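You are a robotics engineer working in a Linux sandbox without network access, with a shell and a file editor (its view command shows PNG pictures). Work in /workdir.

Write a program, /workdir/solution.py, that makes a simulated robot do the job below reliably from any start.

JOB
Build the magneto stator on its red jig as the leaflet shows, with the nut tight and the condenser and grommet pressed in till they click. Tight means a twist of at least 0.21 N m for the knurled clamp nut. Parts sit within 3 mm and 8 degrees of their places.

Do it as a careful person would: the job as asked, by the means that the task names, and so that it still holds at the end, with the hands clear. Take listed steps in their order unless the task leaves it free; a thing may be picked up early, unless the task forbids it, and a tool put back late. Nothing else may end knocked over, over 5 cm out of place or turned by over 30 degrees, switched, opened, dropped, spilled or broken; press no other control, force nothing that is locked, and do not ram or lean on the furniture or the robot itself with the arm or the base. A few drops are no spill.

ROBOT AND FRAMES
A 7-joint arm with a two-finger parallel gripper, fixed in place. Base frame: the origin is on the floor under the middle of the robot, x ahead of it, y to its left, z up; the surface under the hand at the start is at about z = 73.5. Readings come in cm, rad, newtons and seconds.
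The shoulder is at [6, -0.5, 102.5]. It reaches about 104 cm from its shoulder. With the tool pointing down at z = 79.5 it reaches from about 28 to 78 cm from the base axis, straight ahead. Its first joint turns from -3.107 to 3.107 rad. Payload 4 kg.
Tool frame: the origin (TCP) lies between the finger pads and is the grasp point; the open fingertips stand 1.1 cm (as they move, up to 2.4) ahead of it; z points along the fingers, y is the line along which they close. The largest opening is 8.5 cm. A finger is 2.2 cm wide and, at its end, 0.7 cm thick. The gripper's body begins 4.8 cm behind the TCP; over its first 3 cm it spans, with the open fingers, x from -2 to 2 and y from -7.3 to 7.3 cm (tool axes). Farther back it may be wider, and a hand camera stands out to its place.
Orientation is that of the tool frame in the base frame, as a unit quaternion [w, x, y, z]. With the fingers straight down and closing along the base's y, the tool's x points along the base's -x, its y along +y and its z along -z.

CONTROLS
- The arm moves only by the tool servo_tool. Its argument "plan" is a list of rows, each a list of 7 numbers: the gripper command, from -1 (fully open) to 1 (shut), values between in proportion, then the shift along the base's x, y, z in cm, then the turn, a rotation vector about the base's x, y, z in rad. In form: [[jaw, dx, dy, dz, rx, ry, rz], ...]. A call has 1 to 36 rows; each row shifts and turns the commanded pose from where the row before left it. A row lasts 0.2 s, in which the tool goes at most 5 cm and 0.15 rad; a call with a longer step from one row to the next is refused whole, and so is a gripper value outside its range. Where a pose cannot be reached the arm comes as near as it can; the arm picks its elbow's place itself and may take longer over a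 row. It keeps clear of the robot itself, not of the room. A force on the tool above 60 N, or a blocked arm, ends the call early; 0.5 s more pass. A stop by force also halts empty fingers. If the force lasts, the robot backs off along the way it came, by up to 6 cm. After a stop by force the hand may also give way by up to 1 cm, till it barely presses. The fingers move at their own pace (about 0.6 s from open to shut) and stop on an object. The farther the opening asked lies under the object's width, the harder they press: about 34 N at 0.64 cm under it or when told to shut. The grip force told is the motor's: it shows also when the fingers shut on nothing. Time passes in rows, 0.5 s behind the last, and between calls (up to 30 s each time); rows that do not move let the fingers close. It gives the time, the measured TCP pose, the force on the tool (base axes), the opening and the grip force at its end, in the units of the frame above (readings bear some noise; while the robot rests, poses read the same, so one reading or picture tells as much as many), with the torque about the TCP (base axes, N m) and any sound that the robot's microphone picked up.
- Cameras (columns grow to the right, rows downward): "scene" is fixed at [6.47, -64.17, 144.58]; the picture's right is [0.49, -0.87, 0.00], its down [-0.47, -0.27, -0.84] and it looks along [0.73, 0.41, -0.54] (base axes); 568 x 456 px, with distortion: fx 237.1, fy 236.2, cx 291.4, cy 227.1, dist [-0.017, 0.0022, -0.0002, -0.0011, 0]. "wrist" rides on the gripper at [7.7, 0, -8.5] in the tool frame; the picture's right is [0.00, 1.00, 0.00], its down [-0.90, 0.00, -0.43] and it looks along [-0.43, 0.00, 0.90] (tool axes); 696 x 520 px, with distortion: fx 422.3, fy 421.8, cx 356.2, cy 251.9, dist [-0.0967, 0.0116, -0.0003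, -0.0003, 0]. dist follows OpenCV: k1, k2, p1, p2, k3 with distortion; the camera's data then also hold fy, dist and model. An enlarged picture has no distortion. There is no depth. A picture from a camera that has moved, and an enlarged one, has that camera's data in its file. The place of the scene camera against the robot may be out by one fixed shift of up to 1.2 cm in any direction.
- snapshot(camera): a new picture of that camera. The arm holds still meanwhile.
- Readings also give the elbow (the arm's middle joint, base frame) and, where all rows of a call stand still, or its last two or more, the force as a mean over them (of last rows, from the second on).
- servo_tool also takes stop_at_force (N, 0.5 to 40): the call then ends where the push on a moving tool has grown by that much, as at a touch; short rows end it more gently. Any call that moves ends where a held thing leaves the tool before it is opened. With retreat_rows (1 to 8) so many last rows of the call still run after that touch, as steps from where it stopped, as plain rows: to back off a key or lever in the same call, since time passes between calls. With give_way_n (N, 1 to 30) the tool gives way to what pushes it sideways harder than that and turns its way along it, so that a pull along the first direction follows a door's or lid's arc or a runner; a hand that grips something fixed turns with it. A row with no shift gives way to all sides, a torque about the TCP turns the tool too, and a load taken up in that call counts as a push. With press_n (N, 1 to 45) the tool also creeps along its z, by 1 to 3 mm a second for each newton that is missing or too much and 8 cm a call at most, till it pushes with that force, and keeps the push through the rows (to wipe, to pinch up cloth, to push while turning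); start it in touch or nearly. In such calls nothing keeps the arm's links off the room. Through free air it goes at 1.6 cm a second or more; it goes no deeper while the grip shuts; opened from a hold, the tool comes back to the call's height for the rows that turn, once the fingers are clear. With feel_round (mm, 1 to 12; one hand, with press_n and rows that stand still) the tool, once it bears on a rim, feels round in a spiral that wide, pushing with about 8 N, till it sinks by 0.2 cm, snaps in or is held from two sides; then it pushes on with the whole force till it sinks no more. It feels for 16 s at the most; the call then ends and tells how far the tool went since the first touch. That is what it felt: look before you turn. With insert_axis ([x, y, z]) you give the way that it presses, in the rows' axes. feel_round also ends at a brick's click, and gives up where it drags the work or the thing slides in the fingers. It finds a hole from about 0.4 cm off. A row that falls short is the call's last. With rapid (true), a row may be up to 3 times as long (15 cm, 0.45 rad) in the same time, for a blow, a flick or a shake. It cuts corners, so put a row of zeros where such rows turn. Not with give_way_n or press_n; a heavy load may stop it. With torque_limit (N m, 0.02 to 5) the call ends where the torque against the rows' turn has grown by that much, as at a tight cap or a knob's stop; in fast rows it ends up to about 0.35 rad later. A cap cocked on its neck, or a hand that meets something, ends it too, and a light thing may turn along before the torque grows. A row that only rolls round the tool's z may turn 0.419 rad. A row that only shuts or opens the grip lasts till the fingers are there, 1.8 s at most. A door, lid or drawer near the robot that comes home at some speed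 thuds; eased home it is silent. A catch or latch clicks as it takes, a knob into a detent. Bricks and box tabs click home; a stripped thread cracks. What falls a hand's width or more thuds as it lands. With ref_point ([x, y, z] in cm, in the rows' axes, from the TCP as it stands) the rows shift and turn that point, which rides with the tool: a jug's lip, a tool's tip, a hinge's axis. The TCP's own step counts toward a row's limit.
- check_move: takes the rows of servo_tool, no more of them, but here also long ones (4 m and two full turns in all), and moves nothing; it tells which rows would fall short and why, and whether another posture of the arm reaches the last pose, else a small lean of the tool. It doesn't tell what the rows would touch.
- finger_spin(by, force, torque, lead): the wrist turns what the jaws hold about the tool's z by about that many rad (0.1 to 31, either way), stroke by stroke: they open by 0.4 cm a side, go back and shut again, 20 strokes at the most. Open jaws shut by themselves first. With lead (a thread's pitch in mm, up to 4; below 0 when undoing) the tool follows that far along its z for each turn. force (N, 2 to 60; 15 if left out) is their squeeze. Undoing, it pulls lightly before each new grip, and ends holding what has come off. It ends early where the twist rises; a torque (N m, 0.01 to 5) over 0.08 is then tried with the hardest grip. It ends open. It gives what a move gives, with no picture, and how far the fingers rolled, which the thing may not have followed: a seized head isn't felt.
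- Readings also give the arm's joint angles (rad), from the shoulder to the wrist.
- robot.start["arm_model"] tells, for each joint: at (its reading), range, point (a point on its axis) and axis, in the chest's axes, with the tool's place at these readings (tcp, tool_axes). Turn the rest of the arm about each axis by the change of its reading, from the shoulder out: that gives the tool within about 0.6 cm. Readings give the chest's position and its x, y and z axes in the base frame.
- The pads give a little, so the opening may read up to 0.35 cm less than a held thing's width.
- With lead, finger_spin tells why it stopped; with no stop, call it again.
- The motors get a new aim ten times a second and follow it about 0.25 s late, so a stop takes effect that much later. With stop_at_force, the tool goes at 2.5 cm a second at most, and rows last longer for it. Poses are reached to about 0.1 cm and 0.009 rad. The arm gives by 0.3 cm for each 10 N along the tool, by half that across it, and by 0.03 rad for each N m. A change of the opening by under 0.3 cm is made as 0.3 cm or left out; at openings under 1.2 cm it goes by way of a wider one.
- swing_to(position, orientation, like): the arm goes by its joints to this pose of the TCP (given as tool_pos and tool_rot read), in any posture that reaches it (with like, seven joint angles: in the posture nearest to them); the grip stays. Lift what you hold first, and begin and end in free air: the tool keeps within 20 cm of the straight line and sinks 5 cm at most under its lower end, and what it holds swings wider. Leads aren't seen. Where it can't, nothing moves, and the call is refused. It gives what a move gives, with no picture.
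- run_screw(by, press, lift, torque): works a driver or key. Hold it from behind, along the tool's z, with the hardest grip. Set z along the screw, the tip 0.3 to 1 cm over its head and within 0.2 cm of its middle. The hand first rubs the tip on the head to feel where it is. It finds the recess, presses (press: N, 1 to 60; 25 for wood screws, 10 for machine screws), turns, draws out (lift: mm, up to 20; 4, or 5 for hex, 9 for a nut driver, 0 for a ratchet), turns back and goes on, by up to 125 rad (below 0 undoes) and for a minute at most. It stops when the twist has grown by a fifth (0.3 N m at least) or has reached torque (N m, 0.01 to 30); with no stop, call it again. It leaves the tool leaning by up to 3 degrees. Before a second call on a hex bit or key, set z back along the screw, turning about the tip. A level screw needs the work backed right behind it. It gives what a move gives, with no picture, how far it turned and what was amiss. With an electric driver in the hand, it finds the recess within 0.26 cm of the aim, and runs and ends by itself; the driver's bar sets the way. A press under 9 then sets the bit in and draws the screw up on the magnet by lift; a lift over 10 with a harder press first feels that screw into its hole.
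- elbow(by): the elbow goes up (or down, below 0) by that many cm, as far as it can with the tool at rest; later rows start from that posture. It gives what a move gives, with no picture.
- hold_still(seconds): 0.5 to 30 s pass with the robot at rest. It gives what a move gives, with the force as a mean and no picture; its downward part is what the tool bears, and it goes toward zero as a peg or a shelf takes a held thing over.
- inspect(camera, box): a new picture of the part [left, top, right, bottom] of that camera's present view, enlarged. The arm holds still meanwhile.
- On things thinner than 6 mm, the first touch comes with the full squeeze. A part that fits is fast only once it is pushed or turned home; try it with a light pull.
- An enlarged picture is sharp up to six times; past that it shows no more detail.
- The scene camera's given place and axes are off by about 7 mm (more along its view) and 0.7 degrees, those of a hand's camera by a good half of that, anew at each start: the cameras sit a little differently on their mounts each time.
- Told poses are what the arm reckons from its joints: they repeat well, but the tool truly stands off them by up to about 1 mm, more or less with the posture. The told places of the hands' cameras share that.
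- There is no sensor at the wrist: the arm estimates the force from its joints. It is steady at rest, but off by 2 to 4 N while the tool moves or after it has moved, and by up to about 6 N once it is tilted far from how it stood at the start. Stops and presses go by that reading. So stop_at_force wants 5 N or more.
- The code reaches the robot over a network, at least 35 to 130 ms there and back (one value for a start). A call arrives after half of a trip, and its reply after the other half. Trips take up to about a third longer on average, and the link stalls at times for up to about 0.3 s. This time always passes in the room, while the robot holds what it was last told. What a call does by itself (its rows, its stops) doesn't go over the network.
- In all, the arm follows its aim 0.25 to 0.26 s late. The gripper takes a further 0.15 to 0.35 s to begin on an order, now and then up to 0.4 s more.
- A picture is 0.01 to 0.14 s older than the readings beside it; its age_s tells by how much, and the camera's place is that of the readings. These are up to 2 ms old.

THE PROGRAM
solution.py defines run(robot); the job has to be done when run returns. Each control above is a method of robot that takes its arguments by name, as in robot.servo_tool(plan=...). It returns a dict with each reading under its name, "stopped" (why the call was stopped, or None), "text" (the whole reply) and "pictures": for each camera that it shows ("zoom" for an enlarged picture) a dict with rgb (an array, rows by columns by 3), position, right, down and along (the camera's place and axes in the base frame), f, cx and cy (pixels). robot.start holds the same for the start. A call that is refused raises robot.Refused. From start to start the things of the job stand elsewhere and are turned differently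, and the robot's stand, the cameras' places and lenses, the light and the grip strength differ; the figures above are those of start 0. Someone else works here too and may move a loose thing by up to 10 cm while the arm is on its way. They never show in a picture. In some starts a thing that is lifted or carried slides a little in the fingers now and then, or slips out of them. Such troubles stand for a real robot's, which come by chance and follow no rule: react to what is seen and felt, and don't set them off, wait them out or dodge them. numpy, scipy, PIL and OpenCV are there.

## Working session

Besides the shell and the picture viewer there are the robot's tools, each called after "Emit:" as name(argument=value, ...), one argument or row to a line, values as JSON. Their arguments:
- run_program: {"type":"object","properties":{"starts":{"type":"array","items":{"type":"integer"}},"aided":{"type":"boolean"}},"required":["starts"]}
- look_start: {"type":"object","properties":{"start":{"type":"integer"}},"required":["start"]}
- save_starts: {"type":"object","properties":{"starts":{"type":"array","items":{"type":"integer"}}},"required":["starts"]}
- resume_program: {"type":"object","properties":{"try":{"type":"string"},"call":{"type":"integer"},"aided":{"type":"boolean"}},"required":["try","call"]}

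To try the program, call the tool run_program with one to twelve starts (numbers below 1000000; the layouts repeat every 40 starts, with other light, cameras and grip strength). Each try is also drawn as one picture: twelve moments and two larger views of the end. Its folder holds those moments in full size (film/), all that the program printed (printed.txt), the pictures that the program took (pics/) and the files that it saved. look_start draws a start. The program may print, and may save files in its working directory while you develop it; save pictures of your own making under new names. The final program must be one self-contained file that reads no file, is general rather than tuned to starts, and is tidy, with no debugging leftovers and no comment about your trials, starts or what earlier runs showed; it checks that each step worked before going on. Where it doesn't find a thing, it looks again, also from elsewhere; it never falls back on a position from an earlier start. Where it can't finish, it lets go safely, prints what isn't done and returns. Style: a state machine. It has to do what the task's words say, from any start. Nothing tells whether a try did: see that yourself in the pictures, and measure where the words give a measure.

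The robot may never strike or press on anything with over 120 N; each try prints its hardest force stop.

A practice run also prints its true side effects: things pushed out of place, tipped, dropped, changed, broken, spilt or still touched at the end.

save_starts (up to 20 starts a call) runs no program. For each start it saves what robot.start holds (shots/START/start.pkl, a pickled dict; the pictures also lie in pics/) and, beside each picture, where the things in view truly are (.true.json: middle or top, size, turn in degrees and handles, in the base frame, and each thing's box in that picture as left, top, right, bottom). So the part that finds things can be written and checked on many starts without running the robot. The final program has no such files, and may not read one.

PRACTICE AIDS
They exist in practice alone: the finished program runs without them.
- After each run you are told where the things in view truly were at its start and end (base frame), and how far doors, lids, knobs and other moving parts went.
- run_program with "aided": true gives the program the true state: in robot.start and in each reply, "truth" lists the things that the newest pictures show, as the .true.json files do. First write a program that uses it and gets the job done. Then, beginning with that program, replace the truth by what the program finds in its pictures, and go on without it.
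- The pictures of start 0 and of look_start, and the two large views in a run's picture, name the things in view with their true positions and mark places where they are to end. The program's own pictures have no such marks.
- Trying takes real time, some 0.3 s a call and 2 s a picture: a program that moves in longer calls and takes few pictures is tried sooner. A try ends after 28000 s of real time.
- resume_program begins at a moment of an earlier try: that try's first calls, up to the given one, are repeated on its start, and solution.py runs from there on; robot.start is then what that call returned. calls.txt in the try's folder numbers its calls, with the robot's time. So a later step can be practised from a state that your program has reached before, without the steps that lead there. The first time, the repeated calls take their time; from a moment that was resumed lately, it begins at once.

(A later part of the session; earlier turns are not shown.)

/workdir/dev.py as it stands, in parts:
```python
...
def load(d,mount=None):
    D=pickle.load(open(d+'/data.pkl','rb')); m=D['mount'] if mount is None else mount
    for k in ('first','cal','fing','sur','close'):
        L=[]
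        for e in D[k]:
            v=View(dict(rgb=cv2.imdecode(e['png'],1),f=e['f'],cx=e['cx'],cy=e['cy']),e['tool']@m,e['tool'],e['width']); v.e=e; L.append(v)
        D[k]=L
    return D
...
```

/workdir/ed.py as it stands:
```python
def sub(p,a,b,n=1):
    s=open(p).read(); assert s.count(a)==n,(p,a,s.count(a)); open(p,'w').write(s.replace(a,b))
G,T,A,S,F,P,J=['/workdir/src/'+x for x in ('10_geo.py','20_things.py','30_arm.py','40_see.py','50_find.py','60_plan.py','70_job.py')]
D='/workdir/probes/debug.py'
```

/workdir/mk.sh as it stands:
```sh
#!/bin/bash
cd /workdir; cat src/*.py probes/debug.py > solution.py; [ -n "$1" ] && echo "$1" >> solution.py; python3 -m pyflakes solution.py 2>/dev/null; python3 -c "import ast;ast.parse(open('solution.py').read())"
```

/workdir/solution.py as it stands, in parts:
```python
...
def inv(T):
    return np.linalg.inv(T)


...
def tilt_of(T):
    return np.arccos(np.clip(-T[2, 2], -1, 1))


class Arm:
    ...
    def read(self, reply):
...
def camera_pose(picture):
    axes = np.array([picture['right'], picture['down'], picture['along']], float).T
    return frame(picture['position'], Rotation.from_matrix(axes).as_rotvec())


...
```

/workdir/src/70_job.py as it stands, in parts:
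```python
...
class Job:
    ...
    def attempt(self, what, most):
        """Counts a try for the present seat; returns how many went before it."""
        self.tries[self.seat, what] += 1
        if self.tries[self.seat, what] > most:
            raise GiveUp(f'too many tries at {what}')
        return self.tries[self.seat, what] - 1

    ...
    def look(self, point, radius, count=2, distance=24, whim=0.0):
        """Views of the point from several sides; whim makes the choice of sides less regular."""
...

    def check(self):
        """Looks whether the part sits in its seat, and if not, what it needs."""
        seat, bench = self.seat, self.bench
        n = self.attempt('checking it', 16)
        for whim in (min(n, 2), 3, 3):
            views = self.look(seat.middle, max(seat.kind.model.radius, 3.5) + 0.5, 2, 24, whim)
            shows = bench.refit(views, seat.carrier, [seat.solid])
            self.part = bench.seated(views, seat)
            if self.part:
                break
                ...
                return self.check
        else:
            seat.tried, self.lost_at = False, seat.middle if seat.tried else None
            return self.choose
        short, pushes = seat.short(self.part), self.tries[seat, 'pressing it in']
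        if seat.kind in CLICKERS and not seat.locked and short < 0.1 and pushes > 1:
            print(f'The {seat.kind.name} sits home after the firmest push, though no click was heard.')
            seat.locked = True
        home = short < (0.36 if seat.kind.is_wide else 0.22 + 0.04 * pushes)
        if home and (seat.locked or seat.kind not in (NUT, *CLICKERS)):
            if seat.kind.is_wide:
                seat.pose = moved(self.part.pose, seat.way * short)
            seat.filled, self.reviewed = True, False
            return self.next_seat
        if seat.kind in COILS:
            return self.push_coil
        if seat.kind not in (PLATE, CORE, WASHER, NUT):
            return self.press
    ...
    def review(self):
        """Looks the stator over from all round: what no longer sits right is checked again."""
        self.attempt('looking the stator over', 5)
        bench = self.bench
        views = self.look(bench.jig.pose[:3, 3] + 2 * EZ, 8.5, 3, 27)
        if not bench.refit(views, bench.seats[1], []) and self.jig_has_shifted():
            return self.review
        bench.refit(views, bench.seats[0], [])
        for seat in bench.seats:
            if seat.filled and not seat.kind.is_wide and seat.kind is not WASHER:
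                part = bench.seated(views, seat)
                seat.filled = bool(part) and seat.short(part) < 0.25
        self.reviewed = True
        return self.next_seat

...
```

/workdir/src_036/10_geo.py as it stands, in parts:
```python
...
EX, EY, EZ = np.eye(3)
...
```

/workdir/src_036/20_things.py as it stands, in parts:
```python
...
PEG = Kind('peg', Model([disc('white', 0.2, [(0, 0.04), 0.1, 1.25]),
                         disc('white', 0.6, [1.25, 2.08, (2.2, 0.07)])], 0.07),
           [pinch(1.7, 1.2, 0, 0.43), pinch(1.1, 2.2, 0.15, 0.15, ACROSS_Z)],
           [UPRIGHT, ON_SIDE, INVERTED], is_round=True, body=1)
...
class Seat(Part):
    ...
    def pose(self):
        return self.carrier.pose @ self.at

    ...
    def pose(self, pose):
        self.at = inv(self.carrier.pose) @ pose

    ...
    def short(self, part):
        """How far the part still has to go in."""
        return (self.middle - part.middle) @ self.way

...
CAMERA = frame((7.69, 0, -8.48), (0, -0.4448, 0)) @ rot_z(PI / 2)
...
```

```bash
cd /workdir; sed -n 412,437p runs/036_start120/calls.txt; python3 - <<'E'
import json
from solution import *
for n in (412,418,421,312,315,357,361):
    p=json.load(open(f'runs/036_start120/pics/{n:03d}_zoom.json'))
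    T=camera_pose(p)@inv(CAMERA)
    print(n,T[:3,3].round(2),'r %.2f'%np.hypot(*(T[:2,3]-(63,2))),'tilt %.1f'%np.degrees(tilt_of(T)),T[:3,2].round(2),T[:3,0].round(2))
import cv2
cv2.imwrite('v/a.png',np.hstack([cv2.resize(cv2.imread(f'runs/036_start120/pics/{n:03d}_zoom.png'),(696,520)) for n in (418,421)]))
E
sed -n 255,310p src/20_things.py; sed -n 1,150p src/60_plan.py
```

```text
412 903.2 s servo_tool
413 906.4 s servo_tool
414 907.9 s servo_tool
415 909.2 s servo_tool
416 911.4 s servo_tool
417 911.5 s inspect
418 914.5 s servo_tool
419 914.7 s inspect
420 917.0 s servo_tool
421 917.2 s inspect
422 919.9 s servo_tool
423 920.1 s inspect
424 926.1 s servo_tool
425 926.3 s inspect
426 927.2 s servo_tool
427 929.6 s servo_tool
428 930.9 s servo_tool
429 932.3 s servo_tool
430 934.5 s servo_tool
431 934.6 s inspect
432 935.6 s servo_tool
433 937.3 s servo_tool
434 937.4 s inspect
435 938.4 s servo_tool
436 941.8 s servo_tool
437 943.0 s servo_tool
412 [ 62.82 -27.6   80.64] r 29.60 tilt 0.3 [-0. -0. -1.] [-0.11 -0.99  0.  ]
418 [68.37 -0.89 83.78] r 6.10 tilt 0.5 [ 0.01  0.   -1.  ] [ 0.87 -0.5   0.  ]
421 [68.24 -0.89 81.21] r 5.99 tilt 0.4 [-0.01  0.   -1.  ] [ 0.87 -0.5  -0.01]
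312 [68.7   5.27 83.89] r 6.57 tilt 0.8 [ 0.01  0.01 -1.  ] [0.86 0.5  0.01]
315 [68.69  5.3  81.29] r 6.58 tilt 1.5 [ 0.03  0.01 -1.  ] [0.86 0.5  0.02]
357 [57.41  5.28 83.8 ] r 6.48 tilt 0.1 [-0.  0. -1.] [-0.87  0.5   0.  ]
361 [57.52  5.22 81.24] r 6.36 tilt 1.0 [ 0.    0.02 -1.  ] [-0.87  0.5   0.  ]

# ---------------------------------------------------------------- the hand, in the tool's frame

OPEN = 8.5
CAMERA = frame((7.69, 0, -8.48), (0, -0.4448, 0)) @ rot_z(PI / 2)


def tip(width):
    """How far the fingertips stand ahead of the TCP at this opening."""
    return np.sqrt(5.715 ** 2 - (width / 2 - 0.5) ** 2) - 3.2


def finger_frames(width):
    """For each finger: the middle of its tip's inner edge, with y pointing outward."""
    return [rot_z(a) @ shift(0, width / 2, tip(width)) for a in (0, PI)]


def finger_model():
    ang = np.r_[np.arange(9) * PI / 8, 1.5 * PI]
    outline = ang, np.r_[np.abs(np.cos(ang[:9])) * 0.68 - np.sin(ang[:9]) * 0.4 + 0.4, 3.74]
    across = rot_x(PI / 2)
    return Model([Loft('black', outline, [-0.155, 0], across),
                  Loft('pad', outline, [-0.667, -0.155], across),
                  box('black', 1.3, 0.72, [-5, -1.1, (-0.6, 0.1)], shift(0, 1.02), edged=False),
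                  box('black', 3.9, 2.9, [-9, -3.9], shift(0, 1.6), edged=False)], 0.08)


FINGER = finger_model()


def shell(xs, ys, zs, pitch):
    """Points on the faces of a box."""
    axes = [np.linspace(a, b, int(np.ceil((b - a) / pitch)) + 1) for a, b in (xs, ys, zs)]
    pts = np.stack(np.meshgrid(*axes), -1).reshape(-1, 3)
    return pts[((pts == pts.min(0)) | (pts == pts.max(0))).any(1)]


HAND_BODY = np.vstack([shell((-2, 2), (-7.2, 7.2), (-8.5, -4.8), 1.4),
                       shell((-5.5, 3.9), (-2, 2), (-10.5, -6.5), 1.4),
                       shell((6.6, 9.6), (-1.4, 1.4), (-11, -8.1), 1.4),
                       shell((3.5, 9.6), (-3, 3), (-14, -11), 1.5),
                       *[np.c_[r * np.cos(np.arange(16) * PI / 8), r * np.sin(np.arange(16) * PI / 8), [z] * 16]
                         for r, z in [(3.9, -8), (3.9, -10), *[(4.8, z) for z in range(-12, -38, -3)]]]])


@lru_cache(maxsize=64)
def finger_points(width, play):
    """Points on the room that the fingers take up from this opening to one wider by play a side."""
    back = [(x, np.interp(z, (0.5, 1.1, 4.9), (1.15, 1.4, 3.15)) + play, -z)
            for x in (-0.7, -0.35, 0, 0.35, 0.7) for z in np.arange(0.5, 5, 0.3)]
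    pts = np.vstack([shell((-1.1, 1.1), (0.05, 0.72 + play), (-1.6, 0), 0.45),
                     shell((-1.1, 1.1), (0.05, 0.72 + play), (-3.8, -2.1), 0.75), back,
                     shell((-1.95, 1.95), (0.2, 3 + play), (-5, -3.9), 1.1)])
    return np.vstack([apply(at, pts) for at in finger_frames(width)])


# ---------------------------------------------------------------- planning grips and ways

NOTHING = np.zeros((0, 3))
DETOUR = 6


class Grip:
    """The tool's pose in the frame of the part that it holds, with the opening.

    Only a grip that is square to the part's faces will do for building it in.
    """

    def __init__(self, kind, at, width, square=True):
        self.kind, self.at, self.width, self.square = kind, at, width, square

    def part(self, tool):
        return Part(self.kind, tool @ inv(self.at))


def grips_round(pinch, angle):
    """Tool poses, in a part's frame, that hold two faces from this angle; and how poorly each does."""
    at, width, a, b = pinch
    faces = apply(rot_y(-angle), np.mgrid[-a:a:5j, 0:1, -b:b:9j].reshape(3, -1).T)
    aside, deep = np.meshgrid([0, 0.3, -0.3, 0.6, -0.6, 0.85, -0.85], np.arange(-0.3, 1.45, 0.1))
    aside, deep = aside.reshape(-1, 1), deep.reshape(-1, 1)
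    cover = (np.clip((1.1 - abs(faces[:, 0] - aside)) / 0.15, 0, 1) *
             np.clip((deep - faces[:, 2]) / 0.1, 0, 1)).mean(1)
    costs = 3 * (1 - cover) ** 2 + 0.2 * abs(aside[:, 0]) + 0.8 * aside[:, 0] ** 4
    costs += 0.3 * abs(deep[:, 0] - faces[:, 2].max() - 0.2)
    good = np.flatnonzero(cover > 0.22)
    return np.array([at @ rot_y(angle) @ shift(aside[k, 0], 0, deep[k, 0] - tip(width)) for k in good]), costs[good]


class Planner:
    """Chooses grips, places and ways that keep the hand clear of all that is known."""

    def __init__(self, arm, bench, target=None):
        self.arm, self.bench, self.relief = arm, bench, bench.relief(target)

    def stand_costs(self, tools, width, play, caution=1.0, leeway=0.0):
        """What it costs to have the hand at each of some poses that lie close together.

        With leeway the fingers may, at a high cost, pass close by things and stop that much short on them.
        """
        first = tools[0]
        if not (self.arm.reaches(first) and self.arm.reaches(moved(first, 6 * EZ))):
            return np.full(len(tools), np.inf)
        body = HAND_BODY @ first[:3, :3].T
        body = body[body[:, 2] + first[2, 3] < self.relief.at(body + first[:3, 3], 2.5) + 3]
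        pts = finger_points(round(width, 1), play) @ first[:3, :3].T + tools[:, None, :3, 3]
        close = self.relief.room(pts, 0.1) < 0.1
        free = self.relief.room(pts) > 0.1 - leeway if leeway else ~close
        if len(body):
            free &= self.relief.room(body + tools[:, None, :3, 3], 0.9) > 0.6 - leeway
        cramped = sum(self.relief.room(pts, grow) < high for grow, high in ((0.1, 0.18), (0.2, 0.1), (0.4, 0.1)))
        return np.where(free, 0.35 * caution * cramped + 2 * close, np.inf)

    def handiest(self, tools):
        """Of some poses for the empty hand, the one that is the easiest to take."""
        return min(tools, key=lambda T: min(self.stand_costs(T[None], self.arm.asked, 0)[0], 9) +
                   20 * (not self.arm.reaches(T)) + 0.2 * self.arm.effort(T) + 0.3 * self.arm.awkward(T))

    def seat_poses(self, seat, grip):
        """The poses in which a part that is held so may go into its seat."""
        turns = [spin @ same for spin in (SPINS if seat.kind.is_round else SPINS[:1]) for same in seat.kind.same]
        return [pose for pose in (seat.pose @ T for T in turns) if tilt_of(pose @ grip) < seat.tilt]

    def seat_costs(self, seat, pose, grips, width, play=0.3, leeway=0.0):
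        tools = moved(pose, -seat.way * seat.spare) @ grips
        costs = self.stand_costs(tools, width, play, 0.4, leeway) + 0.8 * tilt_of(tools[0]) / max(seat.tilt, 0.2)
        if seat.kind is NUT:
            costs += np.where(norm((tools[:, :3, 3] - seat.middle)[:, :2]) > 0.15, np.inf, 0)
        if seat.kind in COILS:
            costs += 0 if abs(tools[0, :3, 1] @ seat.way) < 0.3 else np.inf
            costs += self.stand_costs(moved(pose, -seat.way * seat.run) @ grips, width, 0, 0.2, leeway)
        return costs + 0.3 * self.arm.awkward(tools[0])

    def rests(self, kind, grips, width):
        """For each way of setting the part down from these grips: its turn, the flips left, drops and costs."""
        tool = grips[0, :3, :3]
        for axis, flips in kind.ways_to_lie(tool[:, 2]):
            if abs(axis @ tool[:, 1]) < 0.5 and axis @ tool[:, 2] > np.cos(MOST_TILT):
                floor = (kind.model.corners @ axis).max() - grips[:, :3, 3] @ axis
                drops = np.maximum((finger_points(round(width, 1), 0.45) @ (axis @ tool)).max() + 0.15 - floor, 0)
                fits = drops < (0.9 if flips else {PEG: 0.01, GROMMET: 0.45, CONDENSER: 0.2}.get(kind, 0.9))
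                fits &= kind is not PEG or flips > 0 or axis @ tool[:, 2] > 0.95
                fits &= (HAND_BODY @ (axis @ tool)).max() + 0.7 < floor + drops
                costs = DETOUR * (flips + 1) + 2.5 * drops + 2 * (1 - axis @ tool[:, 2])
                yield frame(turn=turn_between(axis, -EZ)), flips, drops, np.where(fits, costs, np.inf)

    def use_costs(self, seat, kind, grips, width):
        """What each grip costs once the part is up: in its seat, or else at a stop on the way there."""
        costs = [np.full(len(grips), np.inf)] + [rest[3] for rest in self.rests(kind, grips, width)]
        if seat:
            costs += [self.seat_costs(seat, pose, grips, width) for pose in self.seat_poses(seat, grips[0])]
        for hole in self.bench.stopovers(kind)[::2] if tilt_of(grips[0]) > 0.2 else ():
            costs += [self.seat_costs(hole, pose, grips, width) + DETOUR
                      for pose in self.seat_poses(hole, grips[0])[::2]]
        return np.min(costs, 0)

    def pick(self, part, seat, shunned=(), least=np.inf):
        """The best grip on the part, if one costs under least, and the play to give the fingers."""
        kind, options, tables = part.kind, [], {}
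        level = np.arctan2(part.pose[2, 1], part.pose[2, 0])
        for n, (at, width, _, _) in enumerate(kind.pinches):
            for spin in SPINS if kind.is_round or kind.is_wide else SPINS[::12]:
                spin = rot_z(level * kind.is_round) @ spin
                spin = spin if kind.is_round or kind.is_wide else at @ spin @ inv(at)
                slope = abs((part.pose @ spin @ at)[2, 1])
                for angle in np.arange(72 if slope < 0.5 else 0):
                    tool = part.pose @ spin @ at @ rot_y(angle * PI / 36)
                    if tilt_of(tool) < MOST_TILT and self.arm.reaches(moved(tool, -2 * tool[:3, 2])):
                        cost = slope + 0.5 * tilt_of(tool) + 0.08 * self.arm.effort(tool)
                        cost += 2 * sum(gap(tool, T)[1] < 0.4 for T in shunned if gap(tool, T)[0] < 4)
                        options.append((cost + 0.3 * self.arm.awkward(tool), n, angle, spin))
        best = None
        for cost, n, angle, spin in sorted(options, key=lambda option: option[0]):
            if cost > least:
                break
            width, key = kind.pinches[n][1], (n, angle, kind.is_round or spin.tobytes())
            if (n, angle) not in tables:
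                tables[n, angle] = grips_round(kind.pinches[n], angle * PI / 36)
            grips, costs = tables[n, angle]
            if key not in tables:
                tables[key] = self.use_costs(seat, kind, spin @ grips, width)
            costs = cost + costs + tables[key]
            grips, costs = spin @ grips[costs < least], costs[costs < least]
            for play, extra in ((0.55, 0), (0.25, 0.7)) if len(grips) else ():
                total = costs + extra + self.stand_costs(part.pose @ grips, width, play)
                if total.min() < least:
                    best, least = (Grip(kind, grips[total.argmin()], width), play), total.min()
        return best

    def clutch(self, part, shunned=()):
        """Any hold that has room and is good enough to move the part, square to its faces or not."""
        pts, options = apply(part.pose, part.kind.model.corners), []
        slides = np.array([shift(x, 0, z) for x in (0, 0.3, -0.3, 0.6, -0.6) for z in (0.3, 0.15, 0)])
        for yaw, lean, heel in product(np.arange(36) * PI / 18, np.arange(-5, 6) * 0.15, (0, 0.22, -0.22)):
            T = upright(part.middle, yaw) @ rot_x(heel) @ rot_y(lean)
            own = apply(inv(T), pts)
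            a, b = (own[side > side.max() - 0.1] for side in (own[:, 1], -own[:, 1]))
            width, deep = np.ptp(own[:, 1]), max(a[:, 2].min(), b[:, 2].min(), -0.4) + 0.1
            skew = norm(np.maximum(np.maximum(a.min(0) - b.max(0), b.min(0) - a.max(0)), 0)[::2]) / width
            if skew < 0.45:
                middle = (a.mean(0) + b.mean(0)) / 2
                tools = T @ shift(middle[0], middle[1], deep - tip(width)) @ slides
                costs = self.stand_costs(tools, width, 0.2) + np.repeat([0, 0.2, 0.2, 0.6, 0.6], 3)
                costs += np.tile([0, 0.3, 0.8], 5) + 4 * skew + tilt_of(T) + 2 * abs(heel)
```

View /workdir/v/a.png

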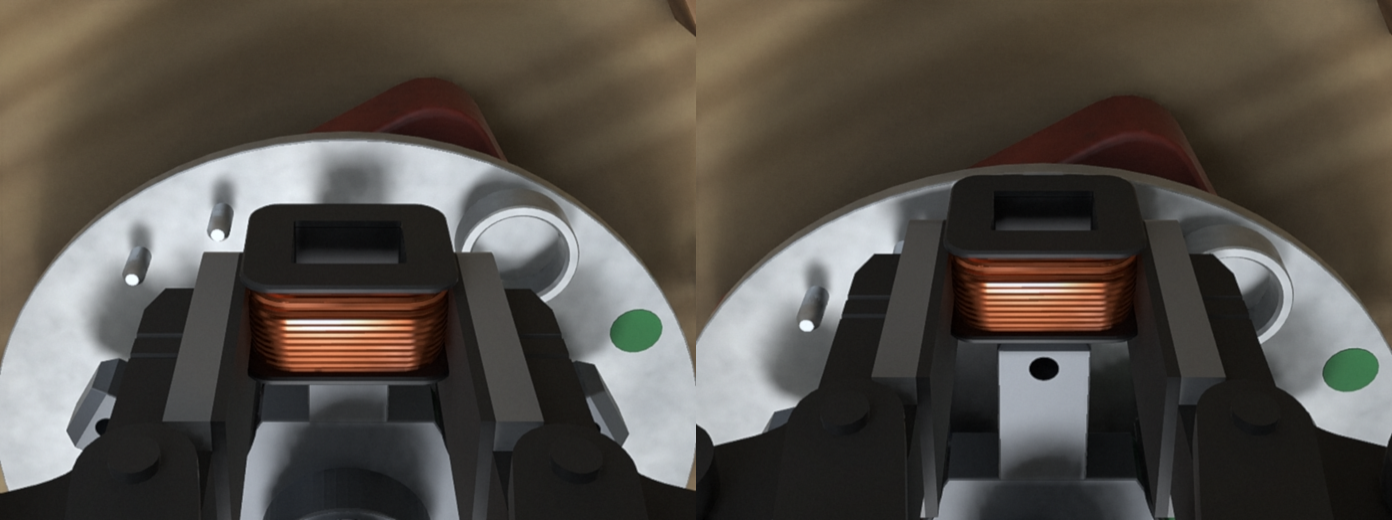

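```bash
cd /workdir; python3 - <<'E'
from ed import *
sub(J,"""    def check(self):
        \"\"\"Looks whether""","""    def leeway(self, seat):
        \"\"\"How far short of home a part may sit. A coil has to leave room for its peg's head.\"\"\"
        if seat.kind in COILS and not any(other.filled for other in self.bench.seats if other.kind is PEG):
            return 0.08 + 0.05 * min(self.tries[seat, 'pushing it home'], 3)
        return 0.36 if seat.kind.is_wide else 0.22 + 0.04 * min(self.tries[seat, 'pressing it in'], 2)

    def check(self):
        \"\"\"Looks whether""")
sub(J,"""        home = short < (0.36 if seat.kind.is_wide else 0.22 + 0.04 * pushes)
        if home and (seat.locked""","""        if short < self.leeway(seat) and (seat.locked""")
sub(J,"""seat.short(part) < 0.25
        self.reviewed""","""seat.short(part) < self.leeway(seat) + 0.03
        self.reviewed""")
sub(J,"""        self.attempt('looking the stator over', 5)
        bench = self.bench
        views = self.look(bench.jig.pose[:3, 3] + 2 * EZ, 8.5, 3, 27)
""","""        n, bench = self.attempt('looking the stator over', 8), self.bench
        views = self.look(bench.jig.pose[:3, 3] + 2 * EZ, 8.5, 3, 27, min(n, 2))
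""")
E
diff -r src src_036; tail -30 probes/debug.py; grep -n "not in ('run'" probes/debug.py
```

```text
diff -r src/70_job.py src_036/70_job.py
511,516d510
<     def leeway(self, seat):
<         """How far short of home a part may sit. A coil has to leave room for its peg's head."""
<         if seat.kind in COILS and not any(other.filled for other in self.bench.seats if other.kind is PEG):
<             return 0.08 + 0.05 * min(self.tries[seat, 'pushing it home'], 3)
<         return 0.36 if seat.kind.is_wide else 0.22 + 0.04 * min(self.tries[seat, 'pressing it in'], 2)
< 
536c530,531
<         if short < self.leeway(seat) and (seat.locked or seat.kind not in (NUT, *CLICKERS)):
---
>         home = short < (0.36 if seat.kind.is_wide else 0.22 + 0.04 * pushes)
>         if home and (seat.locked or seat.kind not in (NUT, *CLICKERS)):
551,552c546,548
<         n, bench = self.attempt('looking the stator over', 8), self.bench
<         views = self.look(bench.jig.pose[:3, 3] + 2 * EZ, 8.5, 3, 27, min(n, 2))
---
>         self.attempt('looking the stator over', 5)
>         bench = self.bench
>         views = self.look(bench.jig.pose[:3, 3] + 2 * EZ, 8.5, 3, 27)
559c555
<                 seat.filled = bool(part) and seat.short(part) < self.leeway(seat) + 0.03
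---
>                 seat.filled = bool(part) and seat.short(part) < 0.25
    if _DROPS and self.seat and self.seat.kind not in (PLATE, CORE) and _T['t'] < _CAP:
        self.bench.seats.remove(self.seat); self.grip = None
        return self.next_seat
Job.give_up = _gu
_CAP = 2500
_SHIFTS = 0
def _shifty(name):
    f = getattr(Job, name)
    def g(self):
        if _SHIFTS:
            rng = _T.setdefault('rng2', np.random.default_rng(_START + 1))
            if 'shifts' not in _T:
                S = self.bench.seats
                _T['shifts'] = [(S[k], rng.choice(['carry', 'check'])) for k in rng.choice(len(S), _SHIFTS, replace=False)]
            if (self.seat, name) in _T['shifts']:
                _T['shifts'].remove((self.seat, name))
                a, r, t = rng.uniform(0, 2 * PI), rng.choice([0.1, 1.2, 2.5, 5, 8]), rng.uniform(-0.35, 0.35) * rng.integers(2)
                _T['true'] = self.bench.jig.pose
                self.bench.jig.pose = self.bench.jig.pose @ shift(r * np.cos(a), r * np.sin(a)) @ rot_z(t)
                log('SHIFT', self.seat.kind.name, name, r, round(t, 2))
        return f(self)
    g.__name__ = name
    setattr(Job, name, g)
_shifty('carry'); _shifty('check')
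_fs0 = Bench.find_shifted_jig
def _fs(self, views, others):
    t = time.process_time(); r = _fs0(self, views, others)
    log('   SHIFTED?', r, 'p%d' % _T['pic'], 'cpu %.1f' % (time.process_time() - t), np.round(step_between(_T['true'], self.jig.pose), 2) if 'true' in _T else '')
    return r
Bench.find_shifted_jig = _fs
85:    if callable(_f) and _f.__code__.co_argcount == 1 and _n not in ('run', 'held', 'check_hold', 'holds', 'withdraw', 'enter', 'click_home', 'jig_has_shifted'): _wrap(_n)
```

```bash
cd /workdir; ./mk.sh; python3 -c "import ast;ast.parse(open('solution.py').read());print('ok')"; awk 'length>120' src/*.py | wc -l
```

```text
ok
0
```

Emit:
run_program(
  starts=[120,121,122,123,124,125,126,127,128,129],
)

```text
start 120: the program ran to its end; ended at 1361 s after 688 calls; force stops 0; side effects: none; picture: runs/037_start120/film.png
truly, at the start (base frame, cm): stator back plate middle [70.0, 25.5, 75.1], turned -90.0 degrees; six pole core middle [55.1, 19.9, 75.5], turned 85.0 degrees; thick clamp washer middle [56.5, 29.5, 75.5], turned -90.0 degrees; green charge coil middle [60.3, -11.6, 75.6], turned -90.0 degrees; white locking peg middle [57.1, -14.6, 75.6], turned -150.0 degrees; copper lighting coil middle [49.4, -14.2, 74.6], turned 106.0 degrees; white locking peg middle [52.9, 11.3, 75.6], turned -145.0 degrees; copper lighting coil middle [52.7, -32.8, 74.9], turned 176.0 degrees; white locking peg middle [60.8, -6.3, 75.6], turned 53.0 degrees; blue battery coil middle [52.0, -18.6, 75.6], turned 34.0 degrees; white locking peg middle [77.6, 0.3, 75.6], turned 168.0 degrees; copper lighting coil middle [78.2, 4.2, 75.6], turned -74.0 degrees; white locking peg middle [73.6, -25.1, 75.6], turned 35.0 degrees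; copper lighting coil middle [62.6, -28.2, 75.6], turned 84.0 degrees; black pulse pickup middle [73.2, -11.1, 75.3], turned -65.0 degrees; yellow terminal block middle [62.1, -21.3, 75.4], turned -28.0 degrees
truly, at the end (base frame, cm): stator back plate middle [63.0, 2.0, 78.3], turned -90.0 degrees; six pole core middle [63.0, 2.0, 79.9], turned 90.0 degrees; thick clamp washer middle [63.0, 2.1, 81.1], turned -121.0 degrees; green charge coil middle [63.0, -1.4, 79.4], turned -90.0 degrees; white locking peg middle [58.8, -0.4, 79.8], turned 90.0 degrees; copper lighting coil middle [60.0, 0.3, 79.4], turned 30.0 degrees; white locking peg middle [63.0, 7.0, 79.8], turned -117.0 degrees; copper lighting coil middle [66.0, 3.8, 79.4], turned -150.0 degrees; white locking peg middle [67.3, 4.5, 79.8], turned 176.0 degrees; blue battery coil middle [63.1, 5.5, 79.4], turned 90.0 degrees; white locking peg middle [58.8, 4.4, 79.8], turned 0.0 degrees; copper lighting coil middle [60.1, 3.8, 79.4], turned -30.0 degrees; white locking peg middle [67.3, -0.4, 79.8], turned 61.0 degrees; copper lighting coil middle [66.0, 0.3, 79.4], turned 150.0 degrees; white locking peg middle [63.0, -2.9, 79.8], turned -25.0 degrees; black pulse pickup middle [69.2, 2.0, 78.8], turned -90.0 degrees
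The stator is built.
filled 20 sim 1361 real 3175 cpu 135

start 121: the program ran to its end; ended at 1254 s after 640 calls; force stops 0; side effects: none; picture: runs/037_start121/film.png
truly, at the start (base frame, cm): stator back plate middle [65.0, 30.5, 75.1], turned -90.0 degrees; six pole core middle [45.4, 24.2, 75.3], turned 29.0 degrees; thick clamp washer middle [51.5, 34.5, 75.5], turned -90.0 degrees; green charge coil middle [44.2, -11.2, 74.3], turned -97.0 degrees; white locking peg middle [59.5, -1.4, 75.6], turned 16.0 degrees; copper lighting coil middle [41.3, -6.8, 74.6], turned -36.0 degrees; copper lighting coil middle [47.7, -23.8, 75.6], turned 65.0 degrees; blue battery coil middle [54.1, -18.7, 75.6], turned 167.0 degrees; white locking peg middle [73.8, -16.2, 74.6], turned -109.0 degrees; copper lighting coil middle [57.0, -12.5, 75.6], turned -90.0 degrees; white locking peg middle [50.7, -16.6, 75.6], turned 69.0 degrees; copper lighting coil middle [72.1, -26.6, 74.6], turned 49.0 degrees; white locking peg middle [60.7, -23.5, 75.6], turned -5.0 degrees; black pulse pickup middle [72.7, 16.7, 75.3], turned 50.0 degrees; yellow terminal block middle [58.7, -15.9, 75.4], turned 129.0 degrees; knurled clamp nut middle [47.7, 10.2, 75.2], turned -106.0 degrees
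truly, at the end (base frame, cm): stator back plate middle [58.1, 7.0, 78.3], turned -90.0 degrees; six pole core middle [58.0, 7.0, 79.9], turned -30.0 degrees; thick clamp washer middle [58.0, 7.1, 81.1], turned -121.0 degrees; green charge coil middle [58.0, 3.6, 79.4], turned 90.0 degrees; white locking peg middle [62.3, 9.5, 79.8], turned 109.0 degrees; copper lighting coil middle [55.1, 8.7, 79.4], turned -30.0 degrees; white locking peg middle [53.8, 9.5, 79.8], turned 38.0 degrees; copper lighting coil middle [55.1, 5.3, 79.4], turned 30.0 degrees; white locking peg middle [58.1, 12.0, 79.8], turned -89.0 degrees; blue battery coil middle [58.1, 10.4, 79.4], turned -90.0 degrees; white locking peg middle [62.3, 4.6, 79.8], turned -151.0 degrees; copper lighting coil middle [61.0, 8.8, 79.4], turned -150.0 degrees; white locking peg middle [53.8, 4.6, 79.8], turned -93.0 degrees; copper lighting coil middle [61.0, 5.3, 79.4], turned 148.0 degrees; white locking peg middle [58.0, 2.1, 79.8], turned 12.0 degrees; black pulse pickup middle [64.2, 7.0, 78.8], turned -90.0 degrees
The stator is built.
filled 20 sim 1254 real 3093 cpu 133

start 122: the program ran to its end; ended at 1295 s after 678 calls; force stops 0; side effects: none; picture: runs/037_start122/film.png
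truly, at the start (base frame, cm): stator back plate middle [65.0, 40.5, 75.1], turned -90.0 degrees; six pole core middle [42.3, 39.5, 75.0], turned -101.0 degrees; thick clamp washer middle [51.5, 44.5, 75.5], turned -90.0 degrees; green charge coil middle [43.4, 20.0, 74.3], turned -179.0 degrees; white locking peg middle [43.5, 26.4, 74.6], turned -95.0 degrees; copper lighting coil middle [51.8, 5.7, 75.6], turned 37.0 degrees; white locking peg middle [44.3, 11.1, 74.6], turned -106.0 degrees; copper lighting coil middle [44.5, -5.7, 74.6], turned -180.0 degrees; white locking peg middle [44.5, 8.1, 74.6], turned 67.0 degrees; blue battery coil middle [48.3, -8.7, 75.6], turned -123.0 degrees; white locking peg middle [68.3, 2.3, 75.6], turned 176.0 degrees; copper lighting coil middle [70.0, 21.4, 75.6], turned 6.0 degrees; white locking peg middle [57.0, -12.7, 75.6], turned 126.0 degrees; copper lighting coil middle [46.9, -13.5, 75.6], turned 50.0 degrees; white locking peg middle [51.6, -15.5, 74.6], turned 74.0 degrees; black pulse pickup middle [72.8, 4.6, 75.3], turned 33.0 degrees
truly, at the end (base frame, cm): stator back plate middle [58.0, 16.9, 78.3], turned -90.0 degrees; six pole core middle [58.0, 17.0, 79.9], turned -151.0 degrees; thick clamp washer middle [58.1, 17.0, 81.1], turned -121.0 degrees; green charge coil middle [58.0, 13.5, 79.4], turned -91.0 degrees; white locking peg middle [53.8, 19.5, 79.8], turned 10.0 degrees; copper lighting coil middle [61.1, 18.6, 79.4], turned -151.0 degrees; white locking peg middle [58.1, 21.9, 79.8], turned -170.0 degrees; copper lighting coil middle [55.1, 15.3, 79.4], turned -151.0 degrees; white locking peg middle [53.8, 14.6, 79.8], turned 68.0 degrees; blue battery coil middle [58.0, 20.4, 79.4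], turned -91.0 degrees; white locking peg middle [62.3, 19.4, 79.8], turned -62.0 degrees; copper lighting coil middle [55.1, 18.8, 79.4], turned -31.0 degrees; white locking peg middle [58.0, 12.0, 79.8], turned 56.0 degrees; copper lighting coil middle [61.0, 15.2, 79.4], turned 149.0 degrees; white locking peg middle [62.3, 14.4, 79.8], turned 60.0 degrees; black pulse pickup middle [64.1, 16.9, 78.8], turned -90.0 degrees
The stator is built.
filled 20 sim 1295 real 3158 cpu 138

start 123: the program ran to its end; ended at 1306 s after 667 calls; force stops 0; side effects: none; picture: runs/037_start123/film.png
truly, at the start (base frame, cm): stator back plate middle [65.0, 20.5, 75.1], turned -90.0 degrees; six pole core middle [52.8, 11.0, 75.5], turned -90.0 degrees; thick clamp washer middle [51.5, 24.5, 75.5], turned -90.0 degrees; green charge coil middle [55.9, -14.5, 75.6], turned -5.0 degrees; white locking peg middle [49.6, -9.1, 75.6], turned 174.0 degrees; copper lighting coil middle [65.8, 2.2, 75.6], turned 5.0 degrees; white locking peg middle [62.2, -12.1, 75.6], turned 47.0 degrees; copper lighting coil middle [45.5, -35.5, 74.6], turned 71.0 degrees; white locking peg middle [66.4, 6.2, 75.6], turned -49.0 degrees; blue battery coil middle [57.7, -34.5, 75.6], turned 82.0 degrees; white locking peg middle [71.2, -24.3, 75.6], turned 88.0 degrees; copper lighting coil middle [57.7, -25.2, 75.6], turned -173.0 degrees; white locking peg middle [65.2, -28.9, 75.6], turned -11.0 degrees; copper lighting coil middle [63.3, -37.9, 74.9], turned -5.0 degrees; white locking peg middle [50.0, -26.4, 75.6], turned 48.0 degrees; black pulse pickup middle [71.0, -9.9, 75.3], turned -25.0 degrees
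truly, at the end (base frame, cm): stator back plate middle [58.1, -3.0, 78.3], turned -90.0 degrees; six pole core middle [58.0, -3.0, 79.9], turned -90.0 degrees; thick clamp washer middle [58.0, -3.0, 81.1], turned -118.0 degrees; green charge coil middle [58.1, -6.4, 79.4], turned 90.0 degrees; white locking peg middle [53.8, -0.6, 79.8], turned 46.0 degrees; copper lighting coil middle [55.1, -4.7, 79.4], turned 30.0 degrees; white locking peg middle [58.0, 1.9, 79.8], turned 40.0 degrees; copper lighting coil middle [55.1, -1.3, 79.4], turned -30.0 degrees; white locking peg middle [62.3, -0.5, 79.8], turned -5.0 degrees; blue battery coil middle [58.0, 0.4, 79.4], turned 90.0 degrees; white locking peg middle [62.3, -5.4, 79.8], turned -61.0 degrees; copper lighting coil middle [61.0, -4.7, 79.4], turned 150.0 degrees; white locking peg middle [58.0, -7.9, 79.8], turned -93.0 degrees; copper lighting coil middle [61.0, -1.3, 79.4], turned 30.0 degrees; white locking peg middle [53.8, -5.5, 79.8], turned -78.0 degrees; black pulse pickup middle [64.2, -3.1, 78.8], turned 90.0 degrees
The stator is built.
filled 20 sim 1306 real 3242 cpu 134

start 124: the program ran to its end; ended at 1274 s after 670 calls; force stops 0; side effects: none; picture: runs/037_start124/film.png
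truly, at the start (base frame, cm): stator back plate middle [65.0, 35.5, 75.1], turned -90.0 degrees; six pole core middle [45.3, 28.0, 75.3], turned 58.0 degrees; thick clamp washer middle [51.5, 39.5, 75.5], turned -90.0 degrees; green charge coil middle [56.7, -2.7, 75.6], turned -81.0 degrees; white locking peg middle [67.4, 10.9, 75.6], turned 88.0 degrees; copper lighting coil middle [41.3, 3.4, 74.6], turned 170.0 degrees; white locking peg middle [48.2, 10.7, 75.6], turned 48.0 degrees; copper lighting coil middle [65.3, -22.5, 74.6], turned -153.0 degrees; white locking peg middle [46.7, 16.6, 75.6], turned 128.0 degrees; blue battery coil middle [47.1, -8.8, 75.6], turned 71.0 degrees; white locking peg middle [70.2, 13.1, 75.6], turned 99.0 degrees; copper lighting coil middle [57.0, -7.5, 75.6], turned -90.0 degrees; copper lighting coil middle [51.0, -9.9, 75.6], turned -13.0 degrees; black pulse pickup middle [73.0, -7.4, 75.3], turned 159.0 degrees; yellow terminal block middle [70.4, 22.1, 75.4], turned 147.0 degrees; knurled clamp nut middle [42.5, 8.0, 74.2], turned -91.0 degrees
truly, at the end (base frame, cm): stator back plate middle [58.0, 12.0, 78.3], turned -90.0 degrees; six pole core middle [58.1, 12.0, 79.9], turned 30.0 degrees; thick clamp washer middle [58.1, 11.9, 81.1], turned -114.0 degrees; green charge coil middle [58.0, 8.6, 79.4], turned -90.0 degrees; white locking peg middle [62.3, 9.5, 79.8], turned 60.0 degrees; copper lighting coil middle [55.1, 10.3, 79.4], turned -150.0 degrees; white locking peg middle [62.4, 14.4, 79.8], turned -156.0 degrees; copper lighting coil middle [61.0, 10.2, 79.4], turned 149.0 degrees; white locking peg middle [53.8, 14.4, 79.8], turned -68.0 degrees; blue battery coil middle [58.1, 15.4, 79.4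], turned 90.0 degrees; white locking peg middle [58.1, 16.8, 79.8], turned -63.0 degrees; copper lighting coil middle [61.0, 13.7, 79.4], turned 30.0 degrees; white locking peg middle [53.8, 9.6, 79.8], turned -34.0 degrees; copper lighting coil middle [55.1, 13.7, 79.4], turned -30.0 degrees; white locking peg middle [58.0, 7.1, 79.8], turned -4.0 degrees; black pulse pickup middle [64.1, 11.9, 78.8], turned 90.0 degrees
The stator is built.
filled 20 sim 1274 real 3070 cpu 138

start 125: the program ran to its end; ended at 1336 s after 698 calls; force stops 0; side effects: none; picture: runs/037_start125/film.png
truly, at the start (base frame, cm): stator back plate middle [65.0, 20.5, 75.1], turned -90.0 degrees; six pole core middle [44.9, 10.9, 75.3], turned -103.0 degrees; thick clamp washer middle [51.5, 24.5, 75.5], turned -90.0 degrees; green charge coil middle [43.3, -13.4, 74.3], turned -173.0 degrees; white locking peg middle [59.5, 8.9, 75.6], turned -105.0 degrees; copper lighting coil middle [58.8, -21.5, 75.6], turned 65.0 degrees; white locking peg middle [42.8, -8.8, 74.6], turned 88.0 degrees; copper lighting coil middle [58.7, -28.0, 75.6], turned 136.0 degrees; white locking peg middle [67.3, -18.7, 75.6], turned -170.0 degrees; blue battery coil middle [58.6, -37.4, 74.6], turned 78.0 degrees; white locking peg middle [63.0, -24.8, 76.0], turned -90.0 degrees; copper lighting coil middle [73.4, 1.5, 75.6], turned 139.0 degrees; white locking peg middle [73.2, -33.7, 75.6], turned -165.0 degrees; copper lighting coil middle [43.2, -24.4, 74.3], turned 27.0 degrees; white locking peg middle [59.9, -33.5, 75.6], turned 156.0 degrees; black pulse pickup middle [68.6, -5.7, 75.3], turned 12.0 degrees
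truly, at the end (base frame, cm): stator back plate middle [58.1, -3.0, 78.3], turned -90.0 degrees; six pole core middle [58.1, -3.0, 79.9], turned -150.0 degrees; thick clamp washer middle [58.1, -3.0, 81.1], turned -119.0 degrees; green charge coil middle [58.1, -6.4, 79.4], turned -90.0 degrees; white locking peg middle [58.1, 1.9, 79.8], turned -41.0 degrees; copper lighting coil middle [55.1, -1.3, 79.4], turned -30.0 degrees; white locking peg middle [53.8, -0.5, 79.8], turned -58.0 degrees; copper lighting coil middle [55.1, -4.7, 79.4], turned -150.0 degrees; white locking peg middle [62.3, -0.5, 79.8], turned -1.0 degrees; blue battery coil middle [58.1, 0.4, 79.4], turned 90.0 degrees; white locking peg middle [53.8, -5.4, 79.8], turned -70.0 degrees; copper lighting coil middle [61.0, -1.3, 79.4], turned -150.0 degrees; white locking peg middle [62.3, -5.5, 79.8], turned -152.0 degrees; copper lighting coil middle [61.0, -4.7, 79.4], turned 150.0 degrees; white locking peg middle [58.0, -7.9, 79.8], turned -90.0 degrees; black pulse pickup middle [64.2, -3.1, 78.8], turned 90.0 degrees
The stator is built.
filled 20 sim 1336 real 3245 cpu 140

start 126: the program ran to its end; ended at 1306 s after 670 calls; force stops 0; side effects: none; picture: runs/037_start126/film.png
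truly, at the start (base frame, cm): stator back plate middle [70.0, 35.5, 75.1], turned -90.0 degrees; six pole core middle [48.8, 29.8, 75.2], turned 13.0 degrees; green charge coil middle [66.9, 22.2, 75.6], turned -124.0 degrees; white locking peg middle [47.0, 13.0, 74.6], turned 130.0 degrees; copper lighting coil middle [49.0, -6.7, 74.6], turned 53.0 degrees; white locking peg middle [55.1, 18.5, 75.6], turned 122.0 degrees; copper lighting coil middle [80.2, -14.9, 74.6], turned 110.0 degrees; white locking peg middle [47.3, 3.5, 74.6], turned 98.0 degrees; blue battery coil middle [51.7, -10.8, 75.6], turned 2.0 degrees; white locking peg middle [78.9, -9.0, 74.6], turned 135.0 degrees; copper lighting coil middle [77.7, 4.8, 75.6], turned -137.0 degrees; white locking peg middle [54.1, -20.5, 74.6], turned 99.0 degrees; copper lighting coil middle [49.6, -19.7, 74.6], turned 62.0 degrees; white locking peg middle [60.8, -18.9, 75.6], turned 33.0 degrees; black pulse pickup middle [75.6, 16.7, 75.3], turned 108.0 degrees; knurled clamp nut middle [50.6, 19.8, 74.7], turned 27.0 degrees
truly, at the end (base frame, cm): stator back plate middle [63.1, 12.0, 78.3], turned -90.0 degrees; six pole core middle [63.0, 12.0, 79.9], turned -30.0 degrees; thick clamp washer middle [63.0, 12.0, 81.1], turned -116.0 degrees; green charge coil middle [63.0, 8.5, 79.4], turned -90.0 degrees; white locking peg middle [63.1, 16.9, 79.8], turned 64.0 degrees; copper lighting coil middle [60.1, 13.7, 79.4], turned 150.0 degrees; white locking peg middle [67.3, 14.4, 79.8], turned 66.0 degrees; copper lighting coil middle [60.1, 10.2, 79.4], turned -150.0 degrees; white locking peg middle [58.8, 14.5, 79.8], turned -94.0 degrees; blue battery coil middle [63.1, 15.4, 79.4], turned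 90.0 degrees; white locking peg middle [58.8, 9.5, 79.8], turned -17.0 degrees; copper lighting coil middle [66.0, 13.7, 79.4], turned -150.0 degrees; white locking peg middle [67.3, 9.5, 79.8], turned 111.0 degrees; copper lighting coil middle [66.0, 10.2, 79.4], turned 150.0 degrees; white locking peg middle [63.0, 7.0, 79.8], turned 122.0 degrees; black pulse pickup middle [69.2, 12.0, 78.8], turned 90.0 degrees
Setback at the nut: the part has left the fingers.
The stator is built.
filled 20 sim 1306 real 3050 cpu 135

start 127: the program ran to its end; ended at 1171 s after 620 calls; force stops 0; side effects: none; picture: runs/037_start127/film.png
truly, at the start (base frame, cm): stator back plate middle [65.0, 30.5, 75.1], turned -90.0 degrees; six pole core middle [46.6, 22.3, 75.5], turned -154.0 degrees; thick clamp washer middle [51.5, 34.5, 75.5], turned -90.0 degrees; green charge coil middle [43.7, -3.4, 74.6], turned 145.0 degrees; white locking peg middle [41.9, 0.5, 74.6], turned 55.0 degrees; copper lighting coil middle [66.0, -10.5, 75.6], turned 14.0 degrees; white locking peg middle [59.7, -9.1, 75.6], turned 115.0 degrees; copper lighting coil middle [59.5, -22.7, 75.6], turned -19.0 degrees; white locking peg middle [49.8, 2.5, 75.6], turned 99.0 degrees; blue battery coil middle [48.8, -27.3, 74.6], turned -161.0 degrees; white locking peg middle [70.1, -3.5, 75.6], turned 6.0 degrees; copper lighting coil middle [57.0, -12.5, 75.6], turned -90.0 degrees; white locking peg middle [55.4, -26.9, 74.6], turned -84.0 degrees; copper lighting coil middle [67.2, -23.7, 75.6], turned 121.0 degrees; white locking peg middle [52.7, -16.3, 75.6], turned -109.0 degrees; black pulse pickup middle [70.1, 18.1, 75.3], turned -3.0 degrees
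truly, at the end (base frame, cm): stator back plate middle [58.0, 7.0, 78.3], turned -90.0 degrees; six pole core middle [58.0, 7.0, 79.9], turned -150.0 degrees; thick clamp washer middle [58.0, 7.0, 81.1], turned -112.0 degrees; green charge coil middle [58.1, 3.6, 79.4], turned 90.0 degrees; white locking peg middle [53.8, 4.5, 79.8], turned -63.0 degrees; copper lighting coil middle [60.9, 8.8, 79.4], turned 30.0 degrees; white locking peg middle [53.8, 9.4, 79.8], turned 85.0 degrees; copper lighting coil middle [55.0, 5.3, 79.4], turned 30.0 degrees; white locking peg middle [62.3, 9.5, 79.8], turned -75.0 degrees; blue battery coil middle [57.9, 10.4, 79.4], turned -90.0 degrees; white locking peg middle [57.9, 11.9, 79.8], turned 20.0 degrees; copper lighting coil middle [55.1, 8.7, 79.4], turned -30.0 degrees; white locking peg middle [62.3, 4.5, 79.8], turned -41.0 degrees; copper lighting coil middle [61.0, 5.3, 79.4], turned 150.0 degrees; white locking peg middle [58.0, 2.1, 79.8], turned -138.0 degrees; black pulse pickup middle [64.1, 7.1, 78.8], turned -90.0 degrees
The stator is built.
filled 20 sim 1171 real 2696 cpu 125

start 128: the program ran to its end; ended at 1765 s after 848 calls; force stops 0; side effects: none; picture: runs/037_start128/film.png
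truly, at the start (base frame, cm): stator back plate middle [70.0, 30.5, 75.1], turned -90.0 degrees; six pole core middle [46.1, 20.6, 74.5], turned -19.0 degrees; thick clamp washer middle [56.5, 34.5, 75.5], turned -90.0 degrees; green charge coil middle [71.2, -0.1, 75.6], turned -154.0 degrees; white locking peg middle [47.9, -9.4, 74.6], turned 53.0 degrees; copper lighting coil middle [61.4, -2.5, 75.6], turned -78.0 degrees; white locking peg middle [70.7, -11.0, 75.6], turned -18.0 degrees; copper lighting coil middle [60.2, -19.6, 75.6], turned 5.0 degrees; white locking peg middle [60.3, -6.0, 75.6], turned -82.0 degrees; blue battery coil middle [53.4, -18.3, 75.6], turned 141.0 degrees; copper lighting coil middle [63.2, -15.1, 75.6], turned 87.0 degrees; white locking peg middle [73.0, -25.4, 74.6], turned -116.0 degrees; copper lighting coil middle [66.1, -23.9, 75.6], turned 74.0 degrees; white locking peg middle [79.3, -23.0, 74.6], turned -116.0 degrees; black pulse pickup middle [76.5, 11.1, 75.3], turned 16.0 degrees; yellow terminal block middle [74.2, -6.1, 75.4], turned -143.0 degrees
truly, at the end (base frame, cm): stator back plate middle [63.0, 7.0, 78.3], turned -90.0 degrees; six pole core middle [63.0, 7.0, 79.9], turned -30.0 degrees; green charge coil middle [63.0, 3.6, 79.4], turned -90.0 degrees; copper lighting coil middle [66.0, 8.7, 79.4], turned -150.0 degrees; copper lighting coil middle [60.0, 5.3, 79.4], turned 30.0 degrees; copper lighting coil middle [60.1, 8.7, 79.4], turned 150.0 degrees; copper lighting coil middle [65.9, 5.2, 79.4], turned 150.0 degrees; black pulse pickup middle [76.5, 11.1, 75.3], turned 16.0 degrees; yellow terminal block middle [74.2, -6.2, 75.4], turned -143.0 degrees; knurled clamp nut middle [63.0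, 7.0, 82.0], turned -68.0 degrees; silver condenser middle [77.2, 3.3, 75.3], turned -143.0 degrees; black cable grommet middle [60.4, -27.8, 74.3], turned -79.0 degrees
Setback at the peg: the part has left the fingers.
Stopped: too many tries at finding it. Not done: peg, terminal block, pickup, grommet, condenser.
filled 15 sim 1765 real 3751 cpu 338

start 129: the program ran to its end; ended at 1239 s after 624 calls; force stops 0; side effects: none; picture: runs/037_start129/film.png
truly, at the start (base frame, cm): stator back plate middle [65.0, 25.5, 75.1], turned -90.0 degrees; six pole core middle [46.2, 17.7, 75.5], turned -81.0 degrees; thick clamp washer middle [51.5, 29.5, 75.5], turned -90.0 degrees; green charge coil middle [41.8, -10.9, 74.6], turned -161.0 degrees; white locking peg middle [59.3, -13.0, 75.6], turned -29.0 degrees; copper lighting coil middle [46.6, -4.7, 75.6], turned 6.0 degrees; white locking peg middle [59.1, -8.7, 75.6], turned 105.0 degrees; white locking peg middle [47.2, -9.6, 75.6], turned -112.0 degrees; blue battery coil middle [44.9, -17.6, 74.6], turned 176.0 degrees; white locking peg middle [72.6, -21.5, 75.6], turned -173.0 degrees; copper lighting coil middle [67.9, -20.4, 75.6], turned -172.0 degrees; copper lighting coil middle [59.9, -25.3, 75.6], turned 24.0 degrees; black pulse pickup middle [72.7, -15.7, 75.3], turned 92.0 degrees; yellow terminal block middle [69.4, -3.0, 75.4], turned 28.0 degrees; knurled clamp nut middle [44.4, 5.7, 74.2], turned 39.0 degrees; silver condenser middle [71.0, 0.9, 75.3], turned 179.0 degrees
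truly, at the end (base frame, cm): stator back plate middle [58.1, 2.0, 78.3], turned -90.0 degrees; six pole core middle [58.0, 2.0, 79.9], turned -91.0 degrees; thick clamp washer middle [58.0, 2.0, 81.1], turned -112.0 degrees; green charge coil middle [58.0, -1.4, 79.4], turned -91.0 degrees; white locking peg middle [58.1, 6.9, 79.8], turned 59.0 degrees; copper lighting coil middle [61.0, 3.7, 79.4], turned 30.0 degrees; white locking peg middle [62.3, 4.4, 79.8], turned 144.0 degrees; copper lighting coil middle [61.0, 0.3, 79.4], turned -31.0 degrees; white locking peg middle [53.8, 4.5, 79.8], turned 87.0 degrees; blue battery coil middle [58.1, 5.4, 79.4], turned -91.0 degrees; white locking peg middle [53.8, -0.4, 79.8], turned 104.0 degrees; copper lighting coil middle [55.1, 3.8, 79.4], turned -31.0 degrees; white locking peg middle [62.3, -0.5, 79.8], turned 61.0 degrees; copper lighting coil middle [55.1, 0.3, 79.4], turned 29.0 degrees; white locking peg middle [58.0, -2.9, 79.8], turned -149.0 degrees; black pulse pickup middle [64.2, 1.9, 78.8], turned -90.0 degrees
The stator is built.
filled 20 sim 1239 real 2983 cpu 130
```

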